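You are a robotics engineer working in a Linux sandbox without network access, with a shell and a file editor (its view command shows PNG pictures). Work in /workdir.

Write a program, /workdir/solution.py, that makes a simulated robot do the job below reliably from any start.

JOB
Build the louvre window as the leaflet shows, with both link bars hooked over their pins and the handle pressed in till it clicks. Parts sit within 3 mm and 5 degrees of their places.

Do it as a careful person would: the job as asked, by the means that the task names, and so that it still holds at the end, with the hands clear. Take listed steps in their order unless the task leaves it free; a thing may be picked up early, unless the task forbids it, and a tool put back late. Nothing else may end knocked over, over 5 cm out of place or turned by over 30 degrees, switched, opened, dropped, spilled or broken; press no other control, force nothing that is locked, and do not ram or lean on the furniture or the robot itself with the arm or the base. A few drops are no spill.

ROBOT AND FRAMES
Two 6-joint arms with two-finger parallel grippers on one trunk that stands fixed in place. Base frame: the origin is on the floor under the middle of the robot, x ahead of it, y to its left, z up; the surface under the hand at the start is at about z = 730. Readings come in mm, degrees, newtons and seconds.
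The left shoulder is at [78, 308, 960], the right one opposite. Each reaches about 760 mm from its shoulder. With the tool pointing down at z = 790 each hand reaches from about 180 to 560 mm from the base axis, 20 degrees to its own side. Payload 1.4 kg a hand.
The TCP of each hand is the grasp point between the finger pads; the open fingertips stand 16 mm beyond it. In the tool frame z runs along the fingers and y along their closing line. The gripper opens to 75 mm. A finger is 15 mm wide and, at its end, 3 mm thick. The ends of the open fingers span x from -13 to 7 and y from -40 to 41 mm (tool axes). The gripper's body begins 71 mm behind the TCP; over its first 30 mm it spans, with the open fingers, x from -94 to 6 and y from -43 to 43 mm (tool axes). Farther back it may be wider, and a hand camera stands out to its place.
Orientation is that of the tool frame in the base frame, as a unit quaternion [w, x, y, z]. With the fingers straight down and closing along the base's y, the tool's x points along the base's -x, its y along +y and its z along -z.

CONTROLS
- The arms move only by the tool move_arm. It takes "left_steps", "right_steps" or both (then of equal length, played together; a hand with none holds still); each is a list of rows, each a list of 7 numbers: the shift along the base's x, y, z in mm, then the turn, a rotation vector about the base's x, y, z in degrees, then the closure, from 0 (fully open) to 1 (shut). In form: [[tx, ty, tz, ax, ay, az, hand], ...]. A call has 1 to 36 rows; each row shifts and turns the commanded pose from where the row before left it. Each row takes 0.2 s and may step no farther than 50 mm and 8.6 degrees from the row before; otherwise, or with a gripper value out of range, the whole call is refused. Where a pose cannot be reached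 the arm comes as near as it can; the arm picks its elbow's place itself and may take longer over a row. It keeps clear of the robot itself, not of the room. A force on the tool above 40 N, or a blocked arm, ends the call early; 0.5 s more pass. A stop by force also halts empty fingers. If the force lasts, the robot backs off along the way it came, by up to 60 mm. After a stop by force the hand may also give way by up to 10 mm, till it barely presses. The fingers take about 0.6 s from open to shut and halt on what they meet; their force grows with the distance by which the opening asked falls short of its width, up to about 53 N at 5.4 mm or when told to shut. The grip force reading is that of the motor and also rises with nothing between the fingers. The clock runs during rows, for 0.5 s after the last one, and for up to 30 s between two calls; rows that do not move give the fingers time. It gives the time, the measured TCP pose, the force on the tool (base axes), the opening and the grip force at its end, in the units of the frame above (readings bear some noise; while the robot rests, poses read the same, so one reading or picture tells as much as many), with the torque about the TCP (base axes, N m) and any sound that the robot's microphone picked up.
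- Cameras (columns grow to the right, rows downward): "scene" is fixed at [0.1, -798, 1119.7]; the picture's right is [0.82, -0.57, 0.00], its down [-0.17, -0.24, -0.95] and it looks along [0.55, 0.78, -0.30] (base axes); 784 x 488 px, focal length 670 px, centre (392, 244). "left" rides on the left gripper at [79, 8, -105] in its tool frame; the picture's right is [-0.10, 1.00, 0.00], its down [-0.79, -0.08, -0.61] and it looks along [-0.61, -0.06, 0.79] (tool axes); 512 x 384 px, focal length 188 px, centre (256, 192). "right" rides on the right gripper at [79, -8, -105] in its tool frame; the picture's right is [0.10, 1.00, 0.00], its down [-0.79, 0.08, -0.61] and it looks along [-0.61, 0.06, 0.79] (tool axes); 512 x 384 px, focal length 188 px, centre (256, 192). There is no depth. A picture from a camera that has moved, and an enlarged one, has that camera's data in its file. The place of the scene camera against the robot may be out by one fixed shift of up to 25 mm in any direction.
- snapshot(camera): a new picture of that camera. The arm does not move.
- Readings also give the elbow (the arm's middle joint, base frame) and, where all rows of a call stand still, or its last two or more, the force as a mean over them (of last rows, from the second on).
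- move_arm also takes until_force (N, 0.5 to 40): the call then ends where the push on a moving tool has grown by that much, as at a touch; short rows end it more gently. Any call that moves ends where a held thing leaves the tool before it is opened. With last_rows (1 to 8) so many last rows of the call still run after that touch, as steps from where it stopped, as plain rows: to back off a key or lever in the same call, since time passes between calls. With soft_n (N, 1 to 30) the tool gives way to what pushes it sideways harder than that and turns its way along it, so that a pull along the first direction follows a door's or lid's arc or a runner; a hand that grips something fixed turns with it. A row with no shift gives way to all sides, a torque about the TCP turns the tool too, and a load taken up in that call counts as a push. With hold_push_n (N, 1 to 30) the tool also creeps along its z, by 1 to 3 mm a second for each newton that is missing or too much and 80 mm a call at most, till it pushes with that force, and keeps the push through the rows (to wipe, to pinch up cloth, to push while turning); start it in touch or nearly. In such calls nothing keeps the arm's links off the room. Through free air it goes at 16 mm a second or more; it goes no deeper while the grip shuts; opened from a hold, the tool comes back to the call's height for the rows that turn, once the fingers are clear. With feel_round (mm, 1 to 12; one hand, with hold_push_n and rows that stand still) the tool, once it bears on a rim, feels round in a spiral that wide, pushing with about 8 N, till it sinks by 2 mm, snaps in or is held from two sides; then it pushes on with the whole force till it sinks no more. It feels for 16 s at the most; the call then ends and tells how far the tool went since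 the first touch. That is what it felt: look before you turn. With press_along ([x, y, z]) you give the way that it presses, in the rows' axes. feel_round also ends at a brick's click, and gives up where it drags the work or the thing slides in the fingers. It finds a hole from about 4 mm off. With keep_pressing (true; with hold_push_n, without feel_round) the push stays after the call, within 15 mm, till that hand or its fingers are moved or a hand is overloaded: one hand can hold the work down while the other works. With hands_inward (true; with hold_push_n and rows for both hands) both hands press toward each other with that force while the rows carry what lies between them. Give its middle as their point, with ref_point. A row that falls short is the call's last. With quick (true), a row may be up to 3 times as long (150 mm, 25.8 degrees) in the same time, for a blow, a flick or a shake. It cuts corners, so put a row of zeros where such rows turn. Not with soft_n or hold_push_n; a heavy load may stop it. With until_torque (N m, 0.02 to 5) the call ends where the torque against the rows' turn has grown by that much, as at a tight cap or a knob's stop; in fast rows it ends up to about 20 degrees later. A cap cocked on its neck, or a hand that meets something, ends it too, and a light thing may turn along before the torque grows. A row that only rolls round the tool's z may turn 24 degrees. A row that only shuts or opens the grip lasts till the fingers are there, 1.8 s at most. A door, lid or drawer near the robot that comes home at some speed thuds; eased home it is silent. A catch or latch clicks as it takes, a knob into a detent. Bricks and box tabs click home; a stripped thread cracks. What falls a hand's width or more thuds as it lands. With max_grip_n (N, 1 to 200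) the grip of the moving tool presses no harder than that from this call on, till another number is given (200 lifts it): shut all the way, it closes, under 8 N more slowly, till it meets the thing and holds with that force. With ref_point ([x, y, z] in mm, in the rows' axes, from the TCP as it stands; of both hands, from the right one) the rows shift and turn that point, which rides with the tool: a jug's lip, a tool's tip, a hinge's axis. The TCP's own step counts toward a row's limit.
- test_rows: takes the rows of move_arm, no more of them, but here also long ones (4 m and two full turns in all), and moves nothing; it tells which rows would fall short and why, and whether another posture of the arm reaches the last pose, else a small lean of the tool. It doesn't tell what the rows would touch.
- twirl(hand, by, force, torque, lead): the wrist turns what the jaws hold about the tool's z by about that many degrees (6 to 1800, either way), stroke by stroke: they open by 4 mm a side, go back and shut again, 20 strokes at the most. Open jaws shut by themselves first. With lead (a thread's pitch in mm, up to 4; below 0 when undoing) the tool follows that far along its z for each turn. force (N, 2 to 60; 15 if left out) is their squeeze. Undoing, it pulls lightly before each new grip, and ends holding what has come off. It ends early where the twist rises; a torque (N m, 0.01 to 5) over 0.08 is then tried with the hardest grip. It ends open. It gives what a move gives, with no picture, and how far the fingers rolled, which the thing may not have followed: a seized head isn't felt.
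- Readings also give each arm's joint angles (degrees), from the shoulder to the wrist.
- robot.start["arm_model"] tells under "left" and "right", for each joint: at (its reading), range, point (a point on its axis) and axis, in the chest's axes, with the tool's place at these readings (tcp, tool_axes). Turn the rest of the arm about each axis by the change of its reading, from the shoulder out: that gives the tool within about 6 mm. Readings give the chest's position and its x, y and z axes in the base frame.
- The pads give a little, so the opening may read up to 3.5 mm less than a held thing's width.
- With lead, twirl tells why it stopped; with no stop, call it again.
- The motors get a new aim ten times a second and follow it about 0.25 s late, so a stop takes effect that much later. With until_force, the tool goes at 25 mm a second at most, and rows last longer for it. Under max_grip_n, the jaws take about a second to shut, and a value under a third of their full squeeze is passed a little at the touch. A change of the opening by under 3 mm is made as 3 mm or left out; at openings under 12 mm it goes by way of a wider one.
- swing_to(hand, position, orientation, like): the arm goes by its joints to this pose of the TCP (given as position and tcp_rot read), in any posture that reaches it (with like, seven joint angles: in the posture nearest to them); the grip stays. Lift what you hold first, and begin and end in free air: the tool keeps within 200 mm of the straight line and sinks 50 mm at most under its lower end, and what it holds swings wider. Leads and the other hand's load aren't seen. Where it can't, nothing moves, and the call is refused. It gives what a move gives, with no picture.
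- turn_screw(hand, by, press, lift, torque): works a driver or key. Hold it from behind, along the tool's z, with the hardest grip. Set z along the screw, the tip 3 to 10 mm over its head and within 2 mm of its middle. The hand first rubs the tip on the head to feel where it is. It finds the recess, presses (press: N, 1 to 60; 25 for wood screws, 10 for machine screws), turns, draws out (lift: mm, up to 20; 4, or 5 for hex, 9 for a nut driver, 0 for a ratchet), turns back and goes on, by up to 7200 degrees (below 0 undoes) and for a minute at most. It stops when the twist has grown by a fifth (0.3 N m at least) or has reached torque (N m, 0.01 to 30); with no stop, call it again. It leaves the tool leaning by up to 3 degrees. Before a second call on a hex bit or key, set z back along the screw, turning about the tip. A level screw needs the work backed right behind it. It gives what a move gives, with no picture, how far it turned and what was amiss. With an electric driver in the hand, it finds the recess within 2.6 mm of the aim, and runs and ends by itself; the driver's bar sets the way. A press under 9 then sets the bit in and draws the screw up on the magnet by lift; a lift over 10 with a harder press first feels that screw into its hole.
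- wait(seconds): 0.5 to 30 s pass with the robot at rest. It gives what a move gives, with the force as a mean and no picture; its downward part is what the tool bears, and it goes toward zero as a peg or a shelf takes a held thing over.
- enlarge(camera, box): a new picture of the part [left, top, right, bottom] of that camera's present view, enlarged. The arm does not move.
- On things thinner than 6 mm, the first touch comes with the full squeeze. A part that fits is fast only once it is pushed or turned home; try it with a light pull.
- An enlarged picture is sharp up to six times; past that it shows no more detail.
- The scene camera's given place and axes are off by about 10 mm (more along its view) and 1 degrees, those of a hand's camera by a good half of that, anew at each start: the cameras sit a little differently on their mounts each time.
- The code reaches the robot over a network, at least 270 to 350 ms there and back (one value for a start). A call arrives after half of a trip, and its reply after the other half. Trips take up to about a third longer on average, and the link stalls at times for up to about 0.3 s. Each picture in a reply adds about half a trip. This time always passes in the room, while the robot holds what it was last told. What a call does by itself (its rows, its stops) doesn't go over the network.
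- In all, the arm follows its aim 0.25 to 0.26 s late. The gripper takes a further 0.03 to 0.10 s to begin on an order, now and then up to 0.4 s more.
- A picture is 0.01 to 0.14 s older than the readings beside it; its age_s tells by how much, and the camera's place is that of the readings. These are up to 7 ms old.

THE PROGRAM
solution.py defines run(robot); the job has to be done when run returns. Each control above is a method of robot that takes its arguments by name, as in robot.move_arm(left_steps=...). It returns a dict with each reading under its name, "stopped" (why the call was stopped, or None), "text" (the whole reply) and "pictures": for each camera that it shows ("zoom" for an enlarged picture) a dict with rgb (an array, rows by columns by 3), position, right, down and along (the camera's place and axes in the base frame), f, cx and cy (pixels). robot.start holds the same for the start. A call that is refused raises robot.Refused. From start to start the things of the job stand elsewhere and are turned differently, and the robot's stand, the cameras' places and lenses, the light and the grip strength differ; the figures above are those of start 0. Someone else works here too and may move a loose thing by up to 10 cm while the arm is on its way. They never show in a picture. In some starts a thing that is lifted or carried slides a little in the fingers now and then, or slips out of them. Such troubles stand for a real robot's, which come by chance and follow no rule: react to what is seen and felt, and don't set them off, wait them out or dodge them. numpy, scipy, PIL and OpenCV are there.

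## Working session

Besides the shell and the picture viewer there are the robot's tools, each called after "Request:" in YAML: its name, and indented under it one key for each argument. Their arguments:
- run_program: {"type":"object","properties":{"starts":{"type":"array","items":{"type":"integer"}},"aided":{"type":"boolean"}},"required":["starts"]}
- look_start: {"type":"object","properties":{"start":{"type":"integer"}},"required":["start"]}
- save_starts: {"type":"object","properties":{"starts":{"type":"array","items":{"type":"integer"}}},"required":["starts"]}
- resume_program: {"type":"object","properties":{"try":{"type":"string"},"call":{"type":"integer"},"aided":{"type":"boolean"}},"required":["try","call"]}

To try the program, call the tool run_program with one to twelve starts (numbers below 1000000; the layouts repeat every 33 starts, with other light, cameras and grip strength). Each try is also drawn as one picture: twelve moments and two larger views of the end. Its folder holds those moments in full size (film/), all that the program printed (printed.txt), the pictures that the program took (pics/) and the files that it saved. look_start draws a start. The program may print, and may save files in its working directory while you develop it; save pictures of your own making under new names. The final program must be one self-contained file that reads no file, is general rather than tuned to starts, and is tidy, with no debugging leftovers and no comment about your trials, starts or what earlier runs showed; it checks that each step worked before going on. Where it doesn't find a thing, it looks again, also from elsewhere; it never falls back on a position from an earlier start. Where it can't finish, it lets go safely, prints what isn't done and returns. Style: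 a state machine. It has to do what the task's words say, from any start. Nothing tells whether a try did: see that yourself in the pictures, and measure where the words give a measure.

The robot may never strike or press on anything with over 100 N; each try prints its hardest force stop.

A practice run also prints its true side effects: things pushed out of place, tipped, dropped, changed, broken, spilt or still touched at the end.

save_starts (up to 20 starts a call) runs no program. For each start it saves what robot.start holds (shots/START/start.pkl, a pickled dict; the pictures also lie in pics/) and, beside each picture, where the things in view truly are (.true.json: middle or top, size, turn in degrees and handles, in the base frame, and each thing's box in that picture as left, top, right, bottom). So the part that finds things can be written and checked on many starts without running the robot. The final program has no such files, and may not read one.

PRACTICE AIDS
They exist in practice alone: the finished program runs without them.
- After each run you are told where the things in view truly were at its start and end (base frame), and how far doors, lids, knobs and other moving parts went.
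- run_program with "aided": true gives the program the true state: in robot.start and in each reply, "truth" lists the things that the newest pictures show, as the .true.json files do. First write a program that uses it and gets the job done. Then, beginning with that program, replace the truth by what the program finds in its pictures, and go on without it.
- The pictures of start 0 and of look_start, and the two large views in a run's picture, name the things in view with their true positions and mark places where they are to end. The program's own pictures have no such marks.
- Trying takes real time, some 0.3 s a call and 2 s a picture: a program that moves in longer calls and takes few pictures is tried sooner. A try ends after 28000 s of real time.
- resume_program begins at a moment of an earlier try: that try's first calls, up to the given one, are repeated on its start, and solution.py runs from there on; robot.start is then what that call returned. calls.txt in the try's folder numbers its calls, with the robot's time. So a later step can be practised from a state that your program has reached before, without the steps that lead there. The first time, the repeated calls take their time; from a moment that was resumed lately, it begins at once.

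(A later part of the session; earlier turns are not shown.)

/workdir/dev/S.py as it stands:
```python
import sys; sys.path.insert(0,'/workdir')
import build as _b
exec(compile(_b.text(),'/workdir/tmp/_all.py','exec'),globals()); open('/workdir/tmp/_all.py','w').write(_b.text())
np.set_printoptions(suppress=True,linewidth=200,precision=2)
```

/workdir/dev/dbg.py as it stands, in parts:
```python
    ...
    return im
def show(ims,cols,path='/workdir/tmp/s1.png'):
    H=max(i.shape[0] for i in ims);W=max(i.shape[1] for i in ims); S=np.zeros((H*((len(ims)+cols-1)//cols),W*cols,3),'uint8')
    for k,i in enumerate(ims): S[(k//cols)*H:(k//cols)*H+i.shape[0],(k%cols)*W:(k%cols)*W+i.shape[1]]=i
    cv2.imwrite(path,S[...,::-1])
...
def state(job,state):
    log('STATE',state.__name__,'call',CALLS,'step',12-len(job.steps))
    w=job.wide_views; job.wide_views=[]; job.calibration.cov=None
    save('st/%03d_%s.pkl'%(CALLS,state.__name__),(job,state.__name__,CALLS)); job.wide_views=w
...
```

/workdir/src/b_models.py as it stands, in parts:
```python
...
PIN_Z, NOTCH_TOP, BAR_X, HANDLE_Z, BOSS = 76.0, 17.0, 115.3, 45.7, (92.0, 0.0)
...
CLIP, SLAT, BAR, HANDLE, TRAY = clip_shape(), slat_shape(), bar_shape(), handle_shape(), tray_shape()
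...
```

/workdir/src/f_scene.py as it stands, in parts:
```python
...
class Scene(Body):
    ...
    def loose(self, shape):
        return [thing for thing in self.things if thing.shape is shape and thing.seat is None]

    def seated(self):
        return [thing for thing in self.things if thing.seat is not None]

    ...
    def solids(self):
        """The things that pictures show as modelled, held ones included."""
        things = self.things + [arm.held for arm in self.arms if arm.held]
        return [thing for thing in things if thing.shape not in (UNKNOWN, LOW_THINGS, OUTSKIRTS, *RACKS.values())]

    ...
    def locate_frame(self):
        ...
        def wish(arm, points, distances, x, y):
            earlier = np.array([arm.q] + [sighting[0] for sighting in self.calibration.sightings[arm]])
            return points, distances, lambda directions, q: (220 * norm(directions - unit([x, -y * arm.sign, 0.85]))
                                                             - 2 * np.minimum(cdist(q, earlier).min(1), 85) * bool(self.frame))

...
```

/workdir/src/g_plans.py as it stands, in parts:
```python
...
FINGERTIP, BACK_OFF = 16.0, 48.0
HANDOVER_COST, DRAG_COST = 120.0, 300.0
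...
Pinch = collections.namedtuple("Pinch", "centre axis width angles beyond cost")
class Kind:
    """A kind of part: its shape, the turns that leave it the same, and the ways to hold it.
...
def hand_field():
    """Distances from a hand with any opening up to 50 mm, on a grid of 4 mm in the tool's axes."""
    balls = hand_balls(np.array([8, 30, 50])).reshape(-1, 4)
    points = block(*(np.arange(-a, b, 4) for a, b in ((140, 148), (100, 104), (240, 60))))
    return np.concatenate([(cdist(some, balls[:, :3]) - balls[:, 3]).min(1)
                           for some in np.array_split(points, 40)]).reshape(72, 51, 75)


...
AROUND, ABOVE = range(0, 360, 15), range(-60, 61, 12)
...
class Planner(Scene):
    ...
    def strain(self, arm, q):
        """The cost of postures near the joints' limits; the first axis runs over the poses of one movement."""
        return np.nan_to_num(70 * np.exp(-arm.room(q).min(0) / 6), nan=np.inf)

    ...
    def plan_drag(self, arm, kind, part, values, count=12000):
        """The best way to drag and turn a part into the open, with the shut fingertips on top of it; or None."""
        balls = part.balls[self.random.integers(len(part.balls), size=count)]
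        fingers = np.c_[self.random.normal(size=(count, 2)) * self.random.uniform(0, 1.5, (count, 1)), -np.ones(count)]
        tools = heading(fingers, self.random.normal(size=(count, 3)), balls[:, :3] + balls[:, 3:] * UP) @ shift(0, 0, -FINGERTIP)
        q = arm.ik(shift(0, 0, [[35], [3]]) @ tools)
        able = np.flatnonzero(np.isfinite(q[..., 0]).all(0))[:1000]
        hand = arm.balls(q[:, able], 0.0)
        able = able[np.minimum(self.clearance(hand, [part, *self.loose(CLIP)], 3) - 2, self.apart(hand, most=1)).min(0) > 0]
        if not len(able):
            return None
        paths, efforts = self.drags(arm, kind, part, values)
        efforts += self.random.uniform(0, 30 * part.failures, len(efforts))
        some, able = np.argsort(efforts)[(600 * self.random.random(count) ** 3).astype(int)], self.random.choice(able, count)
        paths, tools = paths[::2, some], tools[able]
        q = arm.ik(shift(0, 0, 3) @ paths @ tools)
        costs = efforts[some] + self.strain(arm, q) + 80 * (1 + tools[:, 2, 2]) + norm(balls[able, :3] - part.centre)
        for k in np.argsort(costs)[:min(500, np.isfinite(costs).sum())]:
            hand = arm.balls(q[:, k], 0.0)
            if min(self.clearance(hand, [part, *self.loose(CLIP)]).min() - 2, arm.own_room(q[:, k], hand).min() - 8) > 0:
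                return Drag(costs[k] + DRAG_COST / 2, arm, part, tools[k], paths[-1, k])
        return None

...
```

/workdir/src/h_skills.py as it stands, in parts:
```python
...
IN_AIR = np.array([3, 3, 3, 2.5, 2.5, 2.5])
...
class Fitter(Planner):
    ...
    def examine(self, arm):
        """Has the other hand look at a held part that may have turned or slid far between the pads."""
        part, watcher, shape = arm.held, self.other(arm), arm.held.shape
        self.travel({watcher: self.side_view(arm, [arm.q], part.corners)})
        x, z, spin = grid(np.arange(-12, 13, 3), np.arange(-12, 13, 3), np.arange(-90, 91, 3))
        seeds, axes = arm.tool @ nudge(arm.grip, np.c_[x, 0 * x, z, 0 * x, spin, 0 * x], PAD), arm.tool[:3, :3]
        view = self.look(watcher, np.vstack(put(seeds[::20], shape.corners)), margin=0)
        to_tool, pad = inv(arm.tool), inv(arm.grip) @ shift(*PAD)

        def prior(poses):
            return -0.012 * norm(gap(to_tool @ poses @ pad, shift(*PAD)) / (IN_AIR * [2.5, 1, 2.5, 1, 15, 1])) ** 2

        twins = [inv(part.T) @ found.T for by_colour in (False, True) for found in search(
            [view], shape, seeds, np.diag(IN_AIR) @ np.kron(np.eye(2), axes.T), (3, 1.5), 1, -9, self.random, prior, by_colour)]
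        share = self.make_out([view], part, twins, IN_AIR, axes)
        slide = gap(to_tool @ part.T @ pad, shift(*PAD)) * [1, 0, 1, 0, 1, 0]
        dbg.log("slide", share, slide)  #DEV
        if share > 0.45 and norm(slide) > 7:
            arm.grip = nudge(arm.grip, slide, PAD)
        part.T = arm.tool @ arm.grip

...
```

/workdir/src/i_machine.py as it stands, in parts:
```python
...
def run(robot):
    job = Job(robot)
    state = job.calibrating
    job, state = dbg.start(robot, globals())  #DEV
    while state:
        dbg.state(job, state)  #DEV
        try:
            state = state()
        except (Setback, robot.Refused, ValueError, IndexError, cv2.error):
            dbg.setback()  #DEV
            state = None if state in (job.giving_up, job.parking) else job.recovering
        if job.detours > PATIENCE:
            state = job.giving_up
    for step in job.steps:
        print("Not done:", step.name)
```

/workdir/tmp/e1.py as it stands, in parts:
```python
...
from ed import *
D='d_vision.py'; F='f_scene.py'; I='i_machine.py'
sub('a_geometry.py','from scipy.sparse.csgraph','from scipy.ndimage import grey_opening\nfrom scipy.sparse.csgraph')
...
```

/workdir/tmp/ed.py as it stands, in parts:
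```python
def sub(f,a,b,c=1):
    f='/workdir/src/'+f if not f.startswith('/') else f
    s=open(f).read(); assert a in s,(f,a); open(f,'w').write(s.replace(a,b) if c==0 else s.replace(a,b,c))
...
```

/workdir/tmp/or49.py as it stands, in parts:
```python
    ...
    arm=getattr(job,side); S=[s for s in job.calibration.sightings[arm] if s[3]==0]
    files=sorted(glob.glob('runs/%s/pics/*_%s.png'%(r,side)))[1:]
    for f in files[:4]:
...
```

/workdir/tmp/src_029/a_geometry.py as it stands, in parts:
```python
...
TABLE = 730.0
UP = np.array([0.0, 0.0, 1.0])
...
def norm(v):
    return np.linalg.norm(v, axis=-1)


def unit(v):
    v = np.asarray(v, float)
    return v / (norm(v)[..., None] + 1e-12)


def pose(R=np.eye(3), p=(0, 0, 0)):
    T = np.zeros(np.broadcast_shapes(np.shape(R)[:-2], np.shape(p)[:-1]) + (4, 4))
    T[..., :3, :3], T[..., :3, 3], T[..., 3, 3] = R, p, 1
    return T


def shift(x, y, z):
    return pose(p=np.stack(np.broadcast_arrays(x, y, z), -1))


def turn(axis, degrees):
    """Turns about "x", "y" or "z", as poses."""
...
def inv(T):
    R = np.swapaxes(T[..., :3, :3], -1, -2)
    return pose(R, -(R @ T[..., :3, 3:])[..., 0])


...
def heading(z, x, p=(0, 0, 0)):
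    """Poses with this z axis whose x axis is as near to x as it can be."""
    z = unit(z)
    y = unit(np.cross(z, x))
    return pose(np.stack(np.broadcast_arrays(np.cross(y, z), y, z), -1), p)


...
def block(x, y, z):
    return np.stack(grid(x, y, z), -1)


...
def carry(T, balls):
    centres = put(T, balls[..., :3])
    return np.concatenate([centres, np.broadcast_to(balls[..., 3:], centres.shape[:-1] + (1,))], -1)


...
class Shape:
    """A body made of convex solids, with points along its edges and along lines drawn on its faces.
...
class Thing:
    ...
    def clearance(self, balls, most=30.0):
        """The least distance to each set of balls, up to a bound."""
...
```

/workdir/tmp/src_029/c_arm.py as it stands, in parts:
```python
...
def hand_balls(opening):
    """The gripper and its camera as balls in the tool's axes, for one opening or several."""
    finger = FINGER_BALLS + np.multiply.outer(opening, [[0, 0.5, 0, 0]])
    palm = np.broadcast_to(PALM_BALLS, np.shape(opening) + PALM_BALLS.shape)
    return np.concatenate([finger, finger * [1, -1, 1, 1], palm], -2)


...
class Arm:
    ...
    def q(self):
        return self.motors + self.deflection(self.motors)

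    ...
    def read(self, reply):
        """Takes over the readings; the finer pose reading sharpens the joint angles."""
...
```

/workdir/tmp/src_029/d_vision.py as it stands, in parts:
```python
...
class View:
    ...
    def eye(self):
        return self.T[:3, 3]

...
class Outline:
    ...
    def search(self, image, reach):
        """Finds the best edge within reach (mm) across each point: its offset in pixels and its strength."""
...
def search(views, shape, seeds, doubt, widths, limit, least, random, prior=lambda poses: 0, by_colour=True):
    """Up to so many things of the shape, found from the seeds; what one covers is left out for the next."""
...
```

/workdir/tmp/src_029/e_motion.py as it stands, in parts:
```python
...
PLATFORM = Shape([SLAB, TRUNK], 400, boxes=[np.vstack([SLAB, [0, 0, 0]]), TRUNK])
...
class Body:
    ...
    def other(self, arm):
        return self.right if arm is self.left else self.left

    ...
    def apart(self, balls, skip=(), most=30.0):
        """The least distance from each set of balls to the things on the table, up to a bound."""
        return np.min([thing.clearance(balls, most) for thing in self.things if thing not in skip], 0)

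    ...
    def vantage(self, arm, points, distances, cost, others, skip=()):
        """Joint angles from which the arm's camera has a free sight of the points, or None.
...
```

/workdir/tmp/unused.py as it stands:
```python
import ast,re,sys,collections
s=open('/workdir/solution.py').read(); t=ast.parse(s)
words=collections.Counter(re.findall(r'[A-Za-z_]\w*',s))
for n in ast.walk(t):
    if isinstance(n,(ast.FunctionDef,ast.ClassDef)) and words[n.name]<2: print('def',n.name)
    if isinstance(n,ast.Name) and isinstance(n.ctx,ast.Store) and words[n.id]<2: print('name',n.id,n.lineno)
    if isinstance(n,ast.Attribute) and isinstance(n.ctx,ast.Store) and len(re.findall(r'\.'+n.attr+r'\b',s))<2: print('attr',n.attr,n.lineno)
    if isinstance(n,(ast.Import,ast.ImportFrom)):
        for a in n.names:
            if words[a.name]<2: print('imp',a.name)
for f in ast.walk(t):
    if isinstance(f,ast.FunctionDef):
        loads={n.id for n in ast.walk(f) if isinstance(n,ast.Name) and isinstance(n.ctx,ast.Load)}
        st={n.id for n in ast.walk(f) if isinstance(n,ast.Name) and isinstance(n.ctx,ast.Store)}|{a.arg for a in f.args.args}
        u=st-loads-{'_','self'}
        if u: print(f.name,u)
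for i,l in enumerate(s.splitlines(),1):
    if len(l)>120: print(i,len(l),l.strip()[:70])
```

```bash
cd /workdir && awk '/STATE choosing .* step 5/{p=1} /STATE choosing .* step 6/{p=0} p' runs/031_start98/out.txt | grep -v "   move\|FIT.*strays\|STATE choosing" | cut -c1-210 | head -75
```

```text
[1878] picks []
[1885] drags []
[1885] STATE searching call 261 step 5
[1930] picks []
[1935] drags [('right', array([ 644., -272.,  742.]), 974, array([ 0., 25., -0.]))]
[1935] STATE searching call 267 step 5
[1975] stray [ 644.1 -270.7  744.1] 0.87 0.73 960 [0.3 0.9 0. ]
[1975] picks []
[1980] drags [('right', array([ 644., -271.,  744.]), 973, array([ 0., 25.,  0.]))]
[1980] STATE dragging call 273 step 5
[2025] picks []
[2027] drags [('right', array([ 644., -246.,  744.]), 991, array([20.9, -2.1, 25. ]))]
[2027] STATE searching call 279 step 5
[2060] stray [ 643.3 -258.3  742.4] 0.88 0.73 873 [0.3 0.9 0. ]
[2061] picks []
[2066] drags [('right', array([ 643., -258.,  742.]), 986, array([  0., -25.,   0.]))]
[2066] STATE dragging call 285 step 5
[2103] picks []
[2108] drags [('right', array([ 643., -283.,  742.]), 989, array([25., 25.,  0.]))]
[2108] STATE searching call 291 step 5
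[2148] stray [ 647.4 -271.9  739.5] 0.89 0.74 803 [0.1 1.  0. ]
[2149] picks []
[2151] drags [('right', array([ 647., -272.,  739.]), 599, array([-37.9,  -5.2,  75. ]))]
[2151] STATE dragging call 297 step 5
[2200] picks [('right', array([ 647., -247.,  739.]), 277, 460)]
[2200] STATE searching call 304 step 5
[2236] stray [ 651.6 -273.3  737.3] 0.81 0.57 744 [0.1 1.  0. ]
[2237] picks []
[2238] drags [('right', array([ 652., -273.,  737.]), 562, array([ -4.9, -78.7, -75. ]))]
[2238] STATE searching call 311 step 5
[2274] stray [ 649.4 -273.   738.5] 0.85 0.73 914 [0.1 1.  0. ]
[2274] picks []
[2276] drags [('right', array([ 649., -273.,  739.]), 564, array([ 0.6, 30.1, 75. ]))]
[2276] STATE dragging call 317 step 5
[2318] picks [('right', array([ 649., -248.,  739.]), 265, 340)]
[2318] STATE searching call 323 step 5
[2350] stray [ 652.2 -253.2  740.1] 0.81 0.61 757 [0.1 1.  0. ]
[2351] picks []
[2357] drags [('right', array([ 652., -253.,  740.]), 712, array([ -6. ,  -2.3, -50. ]))]
[2357] STATE searching call 329 step 5
[2399] stray [ 653.6 -250.7  739.8] 0.85 0.39 659 [-0.3  0.9 -0.1]
[2399] picks []
[2399] drags []
[2399] STATE searching call 335 step 5
[2432] picks []
[2432] drags []
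[2432] STATE searching call 341 step 5
[2463] stray [ 651.4 -254.1  739.4] 0.69 0.63 658 [0.1 1.  0. ]
[2464] picks []
[2468] drags [('right', array([ 651., -254.,  739.]), 638, array([ -8.7, -14.1,  75. ]))]
[2468] STATE dragging call 347 step 5
[2508] picks [('right', array([ 651., -254.,  739.]), 290, 340)]
[2508] STATE searching call 353 step 5
[2536] stray [ 660.5 -251.2  739.2] 0.85 0.74 949 [0.1 1.  0. ]
[2537] picks []
[2542] drags [('right', array([ 661., -251.,  739.]), 594, array([-45.9, -75. , -75. ]))]
[2542] STATE dragging call 359 step 5
[2581] picks [('right', array([ 661., -351.,  739.]), 236, 400)]
[2581] STATE searching call 365 step 5
[2607] stray [ 661.9 -337.1  741.8] 0.98 0.70 822 [ 0.1  1.  -0. ]
[2608] picks [('right', array([ 662., -337.,  742.]), 286, 120)]
[2608] STATE picking call 371 step 5
[2621] FIT 86 part [74. 48. 54. 42.] 0.74 164 [-0.   0.8 -1.  -2.2 -0.9  1. ] | err [0.9 4.7 2.8]
[2636] closed right short 1.4 width 31.6 32.5 [-0.2  0.1  0.8  0.   0.1 -0. ]
[2639] STATE routing call 378 step 5
[2639] routing right inf
[2639] STATE passing call 378 step 5
[2666] FIT 87 part [78.] 0.78 313 [ 0.4  4.9 -0.6 -0.5  1.3  2.2] | err [-1.5  3.   1. ]
[2679] closed left short -0.7 width 11.2 12.0 [-1.1 -0.1  0.4  0.2  0.2  0.1]
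[2687] STATE routing call 386 step 5
[2687] routing left 53.803916611248304
[2687] STATE lining_up call 386 step 5
[2715] FIT 88 frame left 0.77 1361 [ 5.2  0.3  0.7  0.7  0.1 -0.3] 
[2724] FIT 89 frame right 0.72 2496 [ 1.1  2.5  3.1  0.5 -0.8  0. ] 
[2730] FIT 90 part [82.] 0.82 543 [ 0.2 -1.8 -0.6 -2.8 -0.1  0. ] | in frame [101.4 -82.7 104.7] true [102.1 -83.6 104. ] tilt 1 yaw 0.0
```

```bash
cd /workdir && cp -r src src_031 && awk 'length>120 && !/#DEV/ {print FILENAME":"FNR": "$0}' src/*.py; cat tmp/ed.py
```

```text
src/a_geometry.py:207:         """For each direction: points spread over the edges seen from there, the way across each, and if it is outermost."""
src/a_geometry.py:223:     """A shape at a pose. A part notes how well it was seen, its failed picks, and its place in the frame once seated."""
src/b_models.py:68:     return Shape([block((-108, 108), (-2, 2), (NOTCH_TOP, 24)), *teeth], 4, boxes=[block((-108, 108), (-2, 2), (0, 24))],
src/c_arm.py:17:                        + [beads((-84, y, -68), (-10, y, -68), 20) for y in (-24, 0, 24)] + [(88, y, -122, 19) for y in (-8, 8)])
src/c_arm.py:185:             room = np.minimum(room, (norm(balls[..., :3] - a - share[..., None] * (b - a)) - balls[..., 3]).min(-1) - 51)
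src/d_vision.py:66:             grey = np.minimum((0.5 + 2 * np.maximum(0.45 - light, 0) - warmth) / 0.06, (0.3 - (blue - red - 8) / green) / 0.03)
src/d_vision.py:75:         return expit((cv2.morphologyEx(blue, cv2.MORPH_TOPHAT, np.ones((size, size))) - 22) / 6) * expit((0.8 - warmth) / 0.1)
src/e_motion.py:153:             nodes, more = np.vstack([nodes, more[self.room(arm, more, others, opening) > margin][:80]]), np.zeros((0, 6))
src/e_motion.py:199:         """Plays the arms' motor aims, a row for each, led by what the held part weighs; tells whether all rows were run."""
src/e_motion.py:280:         """An arm that ends far from its goal in free air has met something, or else its aim was not where it was thought."""
src/e_motion.py:377:         cameras = heading(-directions, np.c_[np.cos(roll), np.sin(roll), 0 * roll], eyes) @ inv(heading(rays, [1, 0, 0]))
src/e_motion.py:388:             for k in batch[self.room(arm, q[batch], np.vstack(others)) > 20] if len(batch) and len(options) < 50 else ():
src/f_scene.py:166:                                                              - 2 * np.minimum(cdist(q, earlier).min(1), 85) * bool(self.frame))
src/f_scene.py:233:             known = [thing for thing in self.solids() if thing.shape.colour in (shape.colour, "pale") or thing.shape is PLATFORM]
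src/f_scene.py:239:             strays = search(rest, shape, seeds, [10, 10, 8, 20, 20, 20], widths, limit + 1 - len(found), 0.45, self.random,
src/g_plans.py:60:     return (np.hypot(hand_field()[cells[..., 0], cells[..., 1], cells[..., 2]].clip(0), outside) - balls[..., 3]).min(-1)
src/g_plans.py:72: SLATS = Kind("slat", SLAT, [turn("z", a) @ shift(0, 0, 50) @ turn("x", b) @ shift(0, 0, -50) for a in (0, 180) for b in (0, 180)], [
src/g_plans.py:77:     Pinch((44, 0, 18), "y", 4, ABOVE, 6, 0), Pinch((32, 0, 18), "y", 4, ABOVE, 6, 5), Pinch((56, 0, 18), "y", 4, ABOVE, 6, 12),
src/g_plans.py:129:             values = {arm: np.minimum(values[arm], HANDOVER_COST + kind.costs + (kind.pairs + values[self.other(arm)]).min(1))
src/g_plans.py:150:             others = np.min([np.full(len(best), 30)] + [thing.clearance(balls, 4).min(0) for thing in soft if thing is not part], 0)
src/g_plans.py:191:         costs[near] += 25 * (6 - self.apart(carry(tools[near], hand_balls(kind.widths[index[near[1]]] + 20)[:, ::3]), [part], 6))
src/g_plans.py:195:         """Paths along which a part can be dragged, and what each costs till the part is picked up, with more drags or none."""
src/g_plans.py:214:         tools = heading(fingers, self.random.normal(size=(count, 3)), balls[:, :3] + balls[:, 3:] * UP) @ shift(0, 0, -FINGERTIP)
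src/g_plans.py:218:         able = able[np.minimum(self.clearance(hand, [part, *self.loose(CLIP)], 3) - 2, self.apart(hand, most=1)).min(0) > 0]
src/g_plans.py:223:         some, able = np.argsort(efforts)[(600 * self.random.random(count) ** 3).astype(int)], self.random.choice(able, count)
src/g_plans.py:229:             if min(self.clearance(hand, [part, *self.loose(CLIP)]).min() - 2, arm.own_room(q[:, k], hand).min() - 8) > 0:
src/g_plans.py:243:         costs = self.strain(arm, q) + 4 * heights + np.where((hand[..., 2] - hand[..., 3]).min(1) > TABLE + 3, 0, np.inf)
src/h_skills.py:153:         q = self.vantage(self.other(arm), points, (220, 400), lambda ways, _: 450 * (1 - np.abs(ways @ side)) + ways @ whim,
src/h_skills.py:170:             [view], shape, seeds, np.diag(IN_AIR) @ np.kron(np.eye(2), axes.T), (3, 1.5), 1, -9, self.random, prior, by_colour)]
src/h_skills.py:323:         """Whether a part's middle is near its place; the clips hide the ends of a slat, and its length gets more slack."""
def sub(f,a,b,c=1):
    f='/workdir/src/'+f if not f.startswith('/') else f
    s=open(f).read(); assert a in s,(f,a); open(f,'w').write(s.replace(a,b) if c==0 else s.replace(a,b,c))
def cut(f,a,b,new):
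    """replaces from the start of a up to the start of b"""
    f='/workdir/src/'+f; s=open(f).read(); i=s.index(a); j=s.index(b,i+1) if b else len(s); open(f,'w').write(s[:i]+new+s[j:])
```

```bash
cd /workdir && cat > tmp/e3.py <<'E'
import sys; sys.path.insert(0,'/workdir/tmp')
from ed import *
sub('a_geometry.py','"""For each direction: points spread over the edges seen from there, the way across each, and if it is outermost."""','"""For each direction: points on the edges seen from there, the way across each, and if it is outermost."""')
sub('a_geometry.py','"""A shape at a pose. A part notes how well it was seen, its failed picks, and its place in the frame once seated."""','"""A shape at a pose. A part notes how well it was seen, its failures, and its place in the frame once seated."""')
sub('b_models.py','''    return Shape([block((-108, 108), (-2, 2), (NOTCH_TOP, 24)), *teeth], 4, boxes=[block((-108, 108), (-2, 2), (0, 24))],
                 balls=balls, colour="gleaming", spots=block(np.linspace(-105, 105, 22), [0], [24]), load=0.5)''',
'''    back, whole = block((-108, 108), (-2, 2), (NOTCH_TOP, 24)), block((-108, 108), (-2, 2), (0, 24))
    return Shape([back, *teeth], 4, boxes=[whole], balls=balls, colour="gleaming",
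                 spots=block(np.linspace(-105, 105, 22), [0], [24]), load=0.5)''')
sub('c_arm.py','for y in (-24, 0, 24)] + [(88','for y in (-24, 0, 24)]\n                       + [(88')
sub('c_arm.py','''            room = np.minimum(room, (norm(balls[..., :3] - a - share[..., None] * (b - a)) - balls[..., 3]).min(-1) - 51)''',
'''            distances = norm(balls[..., :3] - a - share[..., None] * (b - a)) - balls[..., 3]
            room = np.minimum(room, distances.min(-1) - 51)''')
sub('d_vision.py','''            grey = np.minimum((0.5 + 2 * np.maximum(0.45 - light, 0) - warmth) / 0.06, (0.3 - (blue - red - 8) / green) / 0.03)
            return expit(grey) * expit((1.2 - light) / 0.08)''','''            not_warm = (0.5 + 2 * np.maximum(0.45 - light, 0) - warmth) / 0.06
            not_blue = (0.3 - (blue - red - 8) / green) / 0.03
            return expit(np.minimum(not_warm, not_blue)) * expit((1.2 - light) / 0.08)''')
sub('d_vision.py','''        return expit((cv2.morphologyEx(blue, cv2.MORPH_TOPHAT, np.ones((size, size))) - 22) / 6) * expit((0.8 - warmth) / 0.1)''',
'''        gleam = cv2.morphologyEx(blue, cv2.MORPH_TOPHAT, np.ones((size, size)))
        return expit((gleam - 22) / 6) * expit((0.8 - warmth) / 0.1)''')
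sub('e_motion.py','''            nodes, more = np.vstack([nodes, more[self.room(arm, more, others, opening) > margin][:80]]), np.zeros((0, 6))''',
'''            nodes, more = np.vstack([nodes, more[self.room(arm, more, others, opening) > margin][:80]]), more[:0]''')
sub('e_motion.py','''"""Plays the arms' motor aims, a row for each, led by what the held part weighs; tells whether all rows were run."""''','''"""Plays the arms' motor aims, a row for each, led by the held part's weight; tells whether all rows ran."""''')
sub('e_motion.py','''"""An arm that ends far from its goal in free air has met something, or else its aim was not where it was thought."""''','''"""An arm that ends far from its goal in free air has met something, or else its aim was misjudged."""''')
sub('e_motion.py','''        cameras = heading(-directions, np.c_[np.cos(roll), np.sin(roll), 0 * roll], eyes) @ inv(heading(rays, [1, 0, 0]))''',
'''        sights = heading(-directions, np.c_[np.cos(roll), np.sin(roll), 0 * roll], eyes)
        cameras = sights @ inv(heading(rays, [1, 0, 0]))''')
sub('e_motion.py','''            for k in batch[self.room(arm, q[batch], np.vstack(others)) > 20] if len(batch) and len(options) < 50 else ():''',
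'''            if not len(batch) or len(options) >= 50:
                break
            for k in batch[self.room(arm, q[batch], np.vstack(others)) > 20]:''')
sub('f_scene.py','''            return points, distances, lambda directions, q: (220 * norm(directions - unit([x, -y * arm.sign, 0.85]))
                                                             - 2 * np.minimum(cdist(q, earlier).min(1), 85) * bool(self.frame))''',
'''            best, variety = unit([x, -y * arm.sign, 0.85]), 2 * bool(self.frame)
            return points, distances, lambda directions, q: (220 * norm(directions - best)
                                                             - variety * np.minimum(cdist(q, earlier).min(1), 85))''')
sub('f_scene.py','''            known = [thing for thing in self.solids() if thing.shape.colour in (shape.colour, "pale") or thing.shape is PLATFORM]''',
'''            known = [thing for thing in self.solids()
                     if thing.shape.colour in (shape.colour, "pale") or thing.shape is PLATFORM]''')
sub('f_scene.py','''limit + 1 - len(found), 0.45, self.random,
                            lambda poses''','''limit + 1 - len(found), 0.45,
                            self.random, lambda poses''')
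sub('g_plans.py','''    return (np.hypot(hand_field()[cells[..., 0], cells[..., 1], cells[..., 2]].clip(0), outside) - balls[..., 3]).min(-1)''',
'''    inside = hand_field()[cells[..., 0], cells[..., 1], cells[..., 2]].clip(0)
    return (np.hypot(inside, outside) - balls[..., 3]).min(-1)''')
sub('g_plans.py','''SLATS = Kind("slat", SLAT, [turn("z", a) @ shift(0, 0, 50) @ turn("x", b) @ shift(0, 0, -50) for a in (0, 180) for b in (0, 180)], [''',
'''SLATS = Kind("slat", SLAT, turn("z", [[0], [180]]) @ shift(0, 0, 50) @ turn("x", [0, 180]) @ shift(0, 0, -50), [''')
sub('g_plans.py','''    Pinch((44, 0, 18), "y", 4, ABOVE, 6, 0), Pinch((32, 0, 18), "y", 4, ABOVE, 6, 5), Pinch((56, 0, 18), "y", 4, ABOVE, 6, 12),
    Pinch((0, 0, 14), "y", 4, range(0, 360, 30), 7, 0), Pinch((0, 0, 12), "z", 24, range(-30, 211, 30), 2, 30)],''',
'''    Pinch((44, 0, 18), "y", 4, ABOVE, 6, 0), Pinch((32, 0, 18), "y", 4, ABOVE, 6, 5),
    Pinch((56, 0, 18), "y", 4, ABOVE, 6, 12), Pinch((0, 0, 14), "y", 4, range(0, 360, 30), 7, 0),
    Pinch((0, 0, 12), "z", 24, range(-30, 211, 30), 2, 30)],''')
sub('g_plans.py','''            values = {arm: np.minimum(values[arm], HANDOVER_COST + kind.costs + (kind.pairs + values[self.other(arm)]).min(1))
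                      for arm in self.arms}''','''            passed = {arm: (kind.pairs + values[self.other(arm)]).min(1) for arm in self.arms}
            values = {arm: np.minimum(values[arm], HANDOVER_COST + kind.costs + passed[arm]) for arm in self.arms}''')
sub('g_plans.py','''            others = np.min([np.full(len(best), 30)] + [thing.clearance(balls, 4).min(0) for thing in soft if thing is not part], 0)''',
'''            others = np.min([np.full(len(best), 30)]
                            + [thing.clearance(balls, 4).min(0) for thing in soft if thing is not part], 0)''')
sub('g_plans.py','''        costs[near] += 25 * (6 - self.apart(carry(tools[near], hand_balls(kind.widths[index[near[1]]] + 20)[:, ::3]), [part], 6))''',
'''        hands = carry(tools[near], hand_balls(kind.widths[index[near[1]]] + 20)[:, ::3])
        costs[near] += 25 * (6 - self.apart(hands, [part], 6))''')
sub('g_plans.py','''"""Paths along which a part can be dragged, and what each costs till the part is picked up, with more drags or none."""''','''"""Paths along which a part can be dragged, and what each costs till it is picked, further drags included."""''')
sub('g_plans.py','''        tools = heading(fingers, self.random.normal(size=(count, 3)), balls[:, :3] + balls[:, 3:] * UP) @ shift(0, 0, -FINGERTIP)''',
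'''        tips = heading(fingers, self.random.normal(size=(count, 3)), balls[:, :3] + balls[:, 3:] * UP)
        tools = tips @ shift(0, 0, -FINGERTIP)''')
sub('g_plans.py','''        hand = arm.balls(q[:, able], 0.0)
        able = able[np.minimum(self.clearance(hand, [part, *self.loose(CLIP)], 3) - 2, self.apart(hand, most=1)).min(0) > 0]''',
'''        hand, light = arm.balls(q[:, able], 0.0), [part, *self.loose(CLIP)]
        able = able[np.minimum(self.clearance(hand, light, 3) - 2, self.apart(hand, most=1)).min(0) > 0]''')
sub('g_plans.py','''        some, able = np.argsort(efforts)[(600 * self.random.random(count) ** 3).astype(int)], self.random.choice(able, count)''',
'''        some = np.argsort(efforts)[(600 * self.random.random(count) ** 3).astype(int)]
        able = self.random.choice(able, count)''')
sub('g_plans.py','min(self.clearance(hand, [part, *self.loose(CLIP)]).min() - 2,','min(self.clearance(hand, light).min() - 2,')
sub('g_plans.py','''        costs = self.strain(arm, q) + 4 * heights + np.where((hand[..., 2] - hand[..., 3]).min(1) > TABLE + 3, 0, np.inf)''',
'''        costs = self.strain(arm, q) + 4 * heights
        costs[(hand[..., 2] - hand[..., 3]).min(1) <= TABLE + 3] = np.inf''')
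sub('h_skills.py','''        q = self.vantage(self.other(arm), points, (220, 400), lambda ways, _: 450 * (1 - np.abs(ways @ side)) + ways @ whim,
''','''        q = self.vantage(self.other(arm), points, (220, 400),
                         lambda ways, _: 450 * (1 - np.abs(ways @ side)) + ways @ whim,
''')
sub('h_skills.py','''        twins = [inv(part.T) @ found.T for by_colour in (False, True) for found in search(
            [view], shape, seeds, np.diag(IN_AIR) @ np.kron(np.eye(2), axes.T), (3, 1.5), 1, -9, self.random, prior, by_colour)]''',
'''        doubt = np.diag(IN_AIR) @ np.kron(np.eye(2), axes.T)
        twins = [inv(part.T) @ found.T for by_colour in (False, True)
                 for found in search([view], shape, seeds, doubt, (3, 1.5), 1, -9, self.random, prior, by_colour)]''')
sub('h_skills.py','''"""Whether a part's middle is near its place; the clips hide the ends of a slat, and its length gets more slack."""''','''"""Whether a part's middle is near its place; a slat, whose ends the clips hide, gets more slack lengthwise."""''')
sub('i_machine.py','''        except (Setback, robot.Refused, ValueError, IndexError, cv2.error):
''','''        except (Setback, robot.Refused, ValueError, IndexError, cv2.error) as trouble:
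            print(f"While {state.__name__.replace('_', ' ')}: {trouble}")
''')
E
python tmp/e3.py && python build.py final && python tmp/unused.py && python - <<'E'
import sys,glob,numpy as np
def load(d):
    g={}; s=''.join(open(f).read() for f in sorted(glob.glob(d+'/[a-z]_*.py')))
    exec(''.join(l for l in s.splitlines(True) if not l.rstrip().endswith('#DEV')),g); return g
a,b=load('/workdir/src_031'),load('/workdir/src')
for k in ('SLATS','BARS','CLIPS','HANDLES'): print(k,np.allclose(a[k].symmetries,b[k].symmetries),np.allclose(a[k].grasps,b[k].grasps))
print(np.allclose(a['PALM_BALLS'],b['PALM_BALLS']),np.allclose(a['BAR'].points,b['BAR'].points))
E
cat tmp/mockrun.py | head -60
```

```text
imp numpy
def run
SLATS True True
BARS True True
CLIPS True True
HANDLES True True
True True
import sys,time,os; sys.path.insert(0,'dev')
from S import *; import S as SS, world
dbg.G=vars(SS)
class V:
    def __init__(s,arm): s.arm=arm; s.T=arm.camera(arm.motors); s.T_read=s.T
SS.refit=lambda *a,**k:[]; SS.register=SS.refit; SS.support=lambda *a:(1,1000)
q=dbg.log; dbg.log=lambda *a:q(*a) if a[0] in('goal blocked','no route','drags') else None
for k in map(int,sys.argv[1:]):
    S=world.build(vars(SS),k,'Job'); S.surveyed=True; S.frame.merit=1; S.look=lambda arm,*a,**k:V(arm)
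    n=len(S.loose(CLIP)); S.steps=S.steps[6-n:] if n<6 else S.steps
    ci=S.close_in; ph=S.press_home; dr=S.drag
    def close_in(arm,part,grasp,width):
        sf=S.set_fingers
        def f(a,o): S.robot.least[a.side]=width; sf(a,o)
        S.set_fingers=f; ci(arm,part,grasp,width); S.set_fingers=sf
    def drag(d): T=d.part.T; S.robot.least[d.arm.side]=0; dr(d); d.part.T=d.motion@T; d.part.merit=1
    S.gauge=lambda *a,**k:1.; S.make_out=S.gauge; S.relocate_frame=lambda:0; wt=S.watch; WQ=[]
    def watch(arm,step,q):
        r=wt(arm,step,q); o=S.other(arm); WQ.append(-1 if r is REST else int(100*abs(unit((o.fk(r)@o.mount())[:3,3]-put(S.frame.T@step.seat,step.kind.shape.centre))@arm.fk(q)[:3,1]))); return r
    S.watch=watch; S.close_in=close_in; S.drag=drag; S.inspect=lambda *a:0; S.press_home=lambda arm,step:S.glide(arm,S.goal(arm,step))
    for a in S.arms: a.friction=lambda q:np.zeros(6); a.yielding=lambda q,f,p:0*q
    state=S.choosing; t0=time.time(); seq=''
    while state and S.detours<9:
        seq+=state.__name__[:2]+' '
        try: state=state()
        except Setback as e: print('  setback',12-len(S.steps),state.__name__,e); S.detours+=1; state=S.recovering
    print(k,'OK' if not S.steps else 'FAIL',n,seq.replace('ro ','').replace('ch pi ','').replace('li in ch ','| '),'calls',S.robot.n,'sim %d'%S.robot.t,'cpu %d'%(time.time()-t0),WQ,flush=True)
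```

```bash
cd /workdir; python tmp/mockrun.py 0 2>&1 | tail -3; tail -22 solution.py
```

```text
[  49] goal blocked left [ 26.56 -33.3 ] 30.0
[  65] drags [('right', array([252., -75., 746.]), 869, array([ -22.99, -149.79,  -25.  ]))]
0 OK 6 pa | no pa | no pa | no pa | no pa pa | no pa pa | no | no | no | no | no | no | no pa  calls 198 sim 432 cpu 85 [85, 83, 68, 85, 83, 72, 80, 82, 76, 87, 86, 81]
                if self.holder:
                    self.lay_down(self.holder)
        return self.parking

    def parking(self):
        self.travel({arm: REST for arm in self.arms})
        return None


def run(robot):
    job = Job(robot)
    state = job.calibrating
    while state:
        try:
            state = state()
        except (Setback, robot.Refused, ValueError, IndexError, cv2.error) as trouble:
            print(f"While {state.__name__.replace('_', ' ')}: {trouble}")
            state = None if state in (job.giving_up, job.parking) else job.recovering
        if job.detours > PATIENCE:
            state = job.giving_up
    for step in job.steps:
        print("Not done:", step.name)
```

Request:
run_program:
  starts: [990,992,994,996]

```text
start 990: the program ran to its end; ended at 1138 s after 459 calls; force stops 0; side effects: none; picture: runs/032_start990/film.png
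truly, at the start (base frame, mm): louvre frame middle [416.0, 44.0, 761.0], turned -86.0 degrees; glass slat middle [462.0, 350.0, 786.0], turned 0.0 degrees; glass slat middle [462.0, 295.0, 786.0], turned 0.0 degrees; glass slat middle [462.0, 240.0, 786.0], turned 0.0 degrees; slat clip middle [600.0, -246.0, 740.0], turned -78.0 degrees; slat clip middle [252.0, -75.0, 746.0], turned -98.0 degrees; slat clip middle [300.0, -193.0, 751.0], turned -62.0 degrees; slat clip middle [350.0, -271.0, 740.0], turned -101.0 degrees; slat clip middle [275.0, -228.0, 738.0], turned -48.0 degrees; slat clip middle [483.0, -402.0, 738.0], turned 110.0 degrees; link bar middle [462.0, -297.0, 748.0], turned -90.0 degrees; link bar middle [462.0, -337.0, 748.0], turned -90.0 degrees; louvre handle middle [554.0, -207.0, 776.0], turned 90.0 degrees; green plug middle [280.0, 679.0, 738.0], turned 0.0 degrees; blue mailer left inner wall middle [357.0, -495.0, 731.0], turned to 0.0 degrees (shut 90.0, open 0.0); blue mailer left wall top middle [357.0, -526.0, 731.0], turned to 0.0 degrees (shut 90.0, open 0.0)
truly, at the end (base frame, mm): louvre frame middle [416.0, 44.0, 761.0], turned -86.0 degrees; glass slat middle [328.0, 38.0, 789.0], turned -86.0 degrees; glass slat middle [416.0, 45.0, 789.0], turned -86.0 degrees; glass slat middle [503.0, 51.0, 789.0], turned -86.0 degrees; slat clip middle [510.0, -57.0, 780.0], turned -86.0 degrees; slat clip middle [423.0, -62.0, 780.0], turned -86.0 degrees; slat clip middle [321.0, 145.0, 780.0], turned 94.0 degrees; slat clip middle [335.0, -68.0, 780.0], turned -86.0 degrees; link bar middle [423.0, -71.0, 809.0], turned -86.0 degrees; louvre handle middle [381.0, -97.0, 815.0], turned 123.0 degrees; blue mailer left inner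 wall middle [357.0, -495.0, 731.0], turned to 0.0 degrees (shut 90.0, open 0.0); blue mailer left wall top middle [357.0, -526.0, 731.0], turned to 0.0 degrees (shut 90.0, open 0.0); blue mailer left front ear middle [274.0, -563.0, 731.0], turned to -0.0 degrees (shut 90.0, open 0.0); blue mailer left outer wall middle [357.0, -556.0, 731.0], turned to -0.0 degrees (shut 90.0, open 0.0); blue mailer left back ear middle [440.0, -563.0, 731.0], turned to 0.0 degrees (shut 90.0, open 0.0); blue mailer front wall middle [273.0, -680.0, 731.0], turned to 0.0 degrees (shut 90.0, open 0.0)
truly, parts that move: blue mailer left inner wall turns from 90 (shut) to 0 (open) degrees: 0 at the start, 0 to 0 on the way, 0 at the end; blue mailer left wall top turns from 90 (shut) to 0 (open) degrees: 0 at the start, 0 to 0 on the way, 0 at the end; blue mailer left front ear turns from 90 (shut) to 0 (open) degrees: -0 at the start, -0 to -0 on the way, -0 at the end; blue mailer left lid wing turns from 90 (shut) to 0 (open) degrees: 0 at the start, 0 to 0 on the way, 0 at the end; blue mailer left back ear turns from 90 (shut) to 0 (open) degrees: 0 at the start, 0 to 0 on the way, 0 at the end; blue mailer left outer wall turns from 90 (shut) to 0 (open) degrees: -0 at the start, -0 to -0 on the way, -0 at the end; blue mailer front wall turns from 90 (shut) to 0 (open) degrees: 0 at the start, 0 to 0 on the way, 0 at the end

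start 992: the program ran to its end; ended at 1005 s after 443 calls; force stops 0; side effects: none; picture: runs/032_start992/film.png
truly, at the start (base frame, mm): louvre frame middle [434.0, 39.0, 761.0], turned -97.0 degrees; glass slat middle [462.0, 350.0, 786.0], turned 0.0 degrees; glass slat middle [462.0, 295.0, 786.0], turned 0.0 degrees; glass slat middle [462.0, 240.0, 786.0], turned 0.0 degrees; slat clip middle [371.0, -278.0, 748.0], turned -63.0 degrees; slat clip middle [318.0, -188.0, 739.0], turned -46.0 degrees; slat clip middle [299.0, -290.0, 738.0], turned -92.0 degrees; slat clip middle [596.0, -235.0, 742.0], turned 78.0 degrees; slat clip middle [515.0, -426.0, 738.0], turned 111.0 degrees; slat clip middle [312.0, -254.0, 752.0], turned -102.0 degrees; link bar middle [462.0, -297.0, 748.0], turned -90.0 degrees; link bar middle [462.0, -337.0, 748.0], turned -90.0 degrees; louvre handle middle [554.0, -207.0, 776.0], turned 90.0 degrees; green plug middle [280.0, 679.0, 738.0], turned 0.0 degrees; blue mailer left inner wall middle [357.0, -495.0, 731.0], turned to 0.0 degrees (shut 90.0, open 0.0); blue mailer left wall top middle [357.0, -526.0, 731.0], turned to 0.0 degrees (shut 90.0, open 0.0)
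truly, at the end (base frame, mm): louvre frame middle [434.0, 39.0, 761.0], turned -97.0 degrees; glass slat middle [346.0, 50.0, 789.0], turned -97.0 degrees; glass slat middle [434.0, 40.0, 789.0], turned -97.0 degrees; glass slat middle [521.0, 28.0, 789.0], turned -97.0 degrees; slat clip middle [420.0, -66.0, 780.0], turned -97.0 degrees; slat clip middle [333.0, -55.0, 780.0], turned -97.0 degrees; slat clip middle [507.0, -78.0, 780.0], turned -97.0 degrees; slat clip middle [535.0, 134.0, 780.0], turned 83.0 degrees; link bar middle [419.0, -75.0, 809.0], turned -97.0 degrees; louvre handle middle [372.0, -93.0, 815.0], turned 132.0 degrees; blue mailer left inner wall middle [357.0, -495.0, 731.0], turned to 0.0 degrees (shut 90.0, open 0.0); blue mailer left wall top middle [357.0, -526.0, 731.0], turned to 0.0 degrees (shut 90.0, open 0.0); blue mailer left front ear middle [274.0, -563.0, 731.0], turned to -0.0 degrees (shut 90.0, open 0.0); blue mailer left outer wall middle [357.0, -556.0, 731.0], turned to -0.0 degrees (shut 90.0, open 0.0); blue mailer left back ear middle [440.0, -563.0, 731.0], turned to 0.0 degrees (shut 90.0, open 0.0); blue mailer front wall middle [273.0, -680.0, 731.0], turned to 0.0 degrees (shut 90.0, open 0.0)
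truly, parts that move: blue mailer left inner wall turns from 90 (shut) to 0 (open) degrees: 0 at the start, 0 to 0 on the way, 0 at the end; blue mailer left wall top turns from 90 (shut) to 0 (open) degrees: 0 at the start, 0 to 0 on the way, 0 at the end; blue mailer left front ear turns from 90 (shut) to 0 (open) degrees: -0 at the start, -0 to -0 on the way, -0 at the end; blue mailer left outer wall turns from 90 (shut) to 0 (open) degrees: -0 at the start, -0 to -0 on the way, -0 at the end; blue mailer left lid wing turns from 90 (shut) to 0 (open) degrees: 0 at the start, 0 to 0 on the way, 0 at the end; blue mailer left back ear turns from 90 (shut) to 0 (open) degrees: 0 at the start, 0 to 0 on the way, 0 at the end; blue mailer front wall turns from 90 (shut) to 0 (open) degrees: 0 at the start, 0 to 0 on the way, 0 at the end

start 994: the program ran to its end; ended at 1212 s after 503 calls; force stops 0; side effects: none; picture: runs/032_start994/film.png
truly, at the start (base frame, mm): louvre frame middle [350.0, 145.0, 761.0], turned -92.0 degrees; glass slat middle [362.0, 450.0, 786.0], turned 0.0 degrees; glass slat middle [362.0, 395.0, 786.0], turned 0.0 degrees; glass slat middle [362.0, 340.0, 786.0], turned 0.0 degrees; slat clip middle [204.0, -165.0, 738.0], turned -167.0 degrees; slat clip middle [229.0, -73.0, 738.0], turned 159.0 degrees; slat clip middle [482.0, -154.0, 743.0], turned 111.0 degrees; slat clip middle [221.0, -138.0, 749.0], turned -59.0 degrees; slat clip middle [295.0, -307.0, 738.0], turned -121.0 degrees; slat clip middle [362.0, -88.0, 744.0], turned 1.0 degrees; link bar middle [362.0, -197.0, 748.0], turned -90.0 degrees; link bar middle [362.0, -237.0, 748.0], turned -90.0 degrees; louvre handle middle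 [454.0, -107.0, 776.0], turned 90.0 degrees; louvre leaflet middle [621.0, 125.0, 863.0], turned -90.0 degrees; blue mailer left inner wall middle [257.0, -395.0, 731.0], turned to 0.0 degrees (shut 90.0, open 0.0)
truly, at the end (base frame, mm): louvre frame middle [350.0, 145.0, 761.0], turned -92.0 degrees; glass slat middle [262.0, 148.0, 789.0], turned -92.0 degrees; glass slat middle [350.0, 146.0, 789.0], turned -92.0 degrees; glass slat middle [438.0, 143.0, 789.0], turned -92.0 degrees; slat clip middle [259.0, 41.0, 780.0], turned -92.0 degrees; slat clip middle [266.0, 254.0, 780.0], turned 88.0 degrees; slat clip middle [354.0, 252.0, 780.0], turned 87.0 degrees; slat clip middle [347.0, 38.0, 780.0], turned -92.0 degrees; slat clip middle [435.0, 35.0, 780.0], turned -92.0 degrees; link bar middle [347.0, 30.0, 809.0], turned -92.0 degrees; link bar middle [355.0, 261.0, 809.0], turned 88.0 degrees; louvre handle middle [302.0, 8.0, 815.0], turned 58.0 degrees; blue mailer left inner wall middle [257.0, -395.0, 731.0], turned to 0.0 degrees (shut 90.0, open 0.0); blue mailer left wall top middle [257.0, -426.0, 731.0], turned to 0.0 degrees (shut 90.0, open 0.0); blue mailer left back ear middle [340.0, -463.0, 731.0], turned to 0.0 degrees (shut 90.0, open 0.0); blue mailer left outer wall middle [257.0, -456.0, 731.0], turned to -0.0 degrees (shut 90.0, open 0.0)
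truly, parts that move: blue mailer left inner wall turns from 90 (shut) to 0 (open) degrees: 0 at the start, 0 to 0 on the way, 0 at the end; blue mailer left wall top turns from 90 (shut) to 0 (open) degrees: 0 at the start, 0 to 0 on the way, 0 at the end; blue mailer left back ear turns from 90 (shut) to 0 (open) degrees: 0 at the start, 0 to 0 on the way, 0 at the end; blue mailer left outer wall turns from 90 (shut) to 0 (open) degrees: -0 at the start, -0 to -0 on the way, -0 at the end; blue mailer left lid wing turns from 90 (shut) to 0 (open) degrees: 0 at the start, 0 to 0 on the way, 0 at the end; blue mailer lid turns from 90 (shut) to 0 (open) degrees: -0 at the start, -0 to -0 on the way, -0 at the end
While passing: the clip can't be made out in the hand
While passing: the clip can't be made out in the hand
While passing: the clip can't be made out in the hand
While picking: the fingers did not close on the part as they should

start 996: the program ran to its end; ended at 1245 s after 485 calls; force stops 0; side effects: none; picture: runs/032_start996/film.png
truly, at the start (base frame, mm): louvre frame middle [422.0, 39.0, 761.0], turned -87.0 degrees; glass slat middle [462.0, 350.0, 786.0], turned 0.0 degrees; glass slat middle [462.0, 295.0, 786.0], turned 0.0 degrees; glass slat middle [462.0, 240.0, 786.0], turned 0.0 degrees; slat clip middle [306.0, -152.0, 738.0], turned -106.0 degrees; slat clip middle [319.0, -411.0, 738.0], turned 55.0 degrees; slat clip middle [467.0, -252.0, 751.0], turned 60.0 degrees; slat clip middle [394.0, -200.0, 781.0], turned -14.0 degrees; slat clip middle [470.0, -444.0, 738.0], turned 55.0 degrees; slat clip middle [305.0, -221.0, 738.0], turned 35.0 degrees; link bar middle [462.0, -297.0, 748.0],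 turned -90.0 degrees; link bar middle [462.0, -337.0, 748.0], turned -90.0 degrees; louvre handle middle [554.0, -207.0, 776.0], turned 90.0 degrees; blue mailer left inner wall middle [357.0, -495.0, 731.0], turned to 0.0 degrees (shut 90.0, open 0.0); blue mailer left wall top middle [357.0, -526.0, 731.0], turned to 0.0 degrees (shut 90.0, open 0.0); blue mailer left outer wall middle [357.0, -556.0, 731.0], turned to -0.0 degrees (shut 90.0, open 0.0)
truly, at the end (base frame, mm): louvre frame middle [422.0, 39.0, 761.0], turned -87.0 degrees; glass slat middle [334.0, 34.0, 789.0], turned -87.0 degrees; glass slat middle [422.0, 38.0, 789.0], turned -86.0 degrees; glass slat middle [509.0, 43.0, 789.0], turned -87.0 degrees; slat clip middle [340.0, -73.0, 780.0], turned -87.0 degrees; slat clip middle [416.0, 145.0, 780.0], turned 93.0 degrees; slat clip middle [516.0, -63.0, 780.0], turned -87.0 degrees; slat clip middle [428.0, -68.0, 780.0], turned -87.0 degrees; slat clip middle [504.0, 150.0, 780.0], turned 93.0 degrees; link bar middle [429.0, -77.0, 809.0], turned -87.0 degrees; link bar middle [416.0, 154.0, 809.0], turned -87.0 degrees; louvre handle middle [386.0, -103.0, 815.0], turned 123.0 degrees; blue mailer left inner wall middle [357.0, -495.0, 731.0], turned to 0.0 degrees (shut 90.0, open 0.0); blue mailer left wall top middle [357.0, -526.0, 731.0], turned to 0.0 degrees (shut 90.0, open 0.0); blue mailer left outer wall middle [357.0, -556.0, 731.0], turned to -0.0 degrees (shut 90.0, open 0.0); blue mailer left front ear middle [274.0, -563.0, 731.0], turned to -0.0 degrees (shut 90.0, open 0.0)
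truly, parts that move: blue mailer left inner wall turns from 90 (shut) to 0 (open) degrees: 0 at the start, 0 to 0 on the way, 0 at the end; blue mailer left wall top turns from 90 (shut) to 0 (open) degrees: 0 at the start, 0 to 0 on the way, 0 at the end; blue mailer left outer wall turns from 90 (shut) to 0 (open) degrees: -0 at the start, -0 to -0 on the way, -0 at the end; blue mailer left front ear turns from 90 (shut) to 0 (open) degrees: -0 at the start, -0 to -0 on the way, -0 at the end; blue mailer left lid wing turns from 90 (shut) to 0 (open) degrees: 0 at the start, 0 to 0 on the way, 0 at the end; blue mailer left back ear turns from 90 (shut) to 0 (open) degrees: 0 at the start, 0 to 0 on the way, 0 at the end
While picking: the fingers did not close on the part as they should
While passing: the clip can't be made out in the hand
```

```bash
cd /workdir; cp solution.py final_032.py; ls runs/032_start990/pics | tail -12; ls runs/032_start990/film; cat > tmp/endv.py <<'E'
"""endv.py RUN..: the last whole pictures of both hands, side by side -> tmp/s1.png"""
import sys,glob,cv2,numpy as np
rows=[]
for run in sys.argv[1:]:
    ims=[]
    for side in ('left','right'):
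        f=sorted(glob.glob('runs/%s/pics/*_%s.png'%(run,side)),key=lambda f:int(f.split('/')[-1].split('_')[0]))[-1]
        im=cv2.imread(f); im=(255*(im/255.)**0.8).astype('uint8'); im=cv2.resize(im,None,fx=1.5,fy=1.5,interpolation=cv2.INTER_CUBIC)[:400]
        cv2.putText(im,f.replace('runs/',''),(4,14),0,.5,(0,255,255),1,cv2.LINE_AA); ims.append(im)
    rows.append(np.hstack(ims))
cv2.imwrite('tmp/s1.png',np.vstack(rows))
E
python tmp/endv.py 032_start990 032_start992 032_start994 032_start996
```

```text
489_left.json
489_left.png
490_zoom.json
490_zoom.png
499_right.json
499_right.png
500_zoom.json
500_zoom.png
501_left.json
501_left.png
502_zoom.json
502_zoom.png
00_0s.png
01_46s.png
02_84s.png
03_158s.png
04_199s.png
05_285s.png
06_370s.png
07_466s.png
08_579s.png
09_758s.png
10_941s.png
11_1138s.png
```

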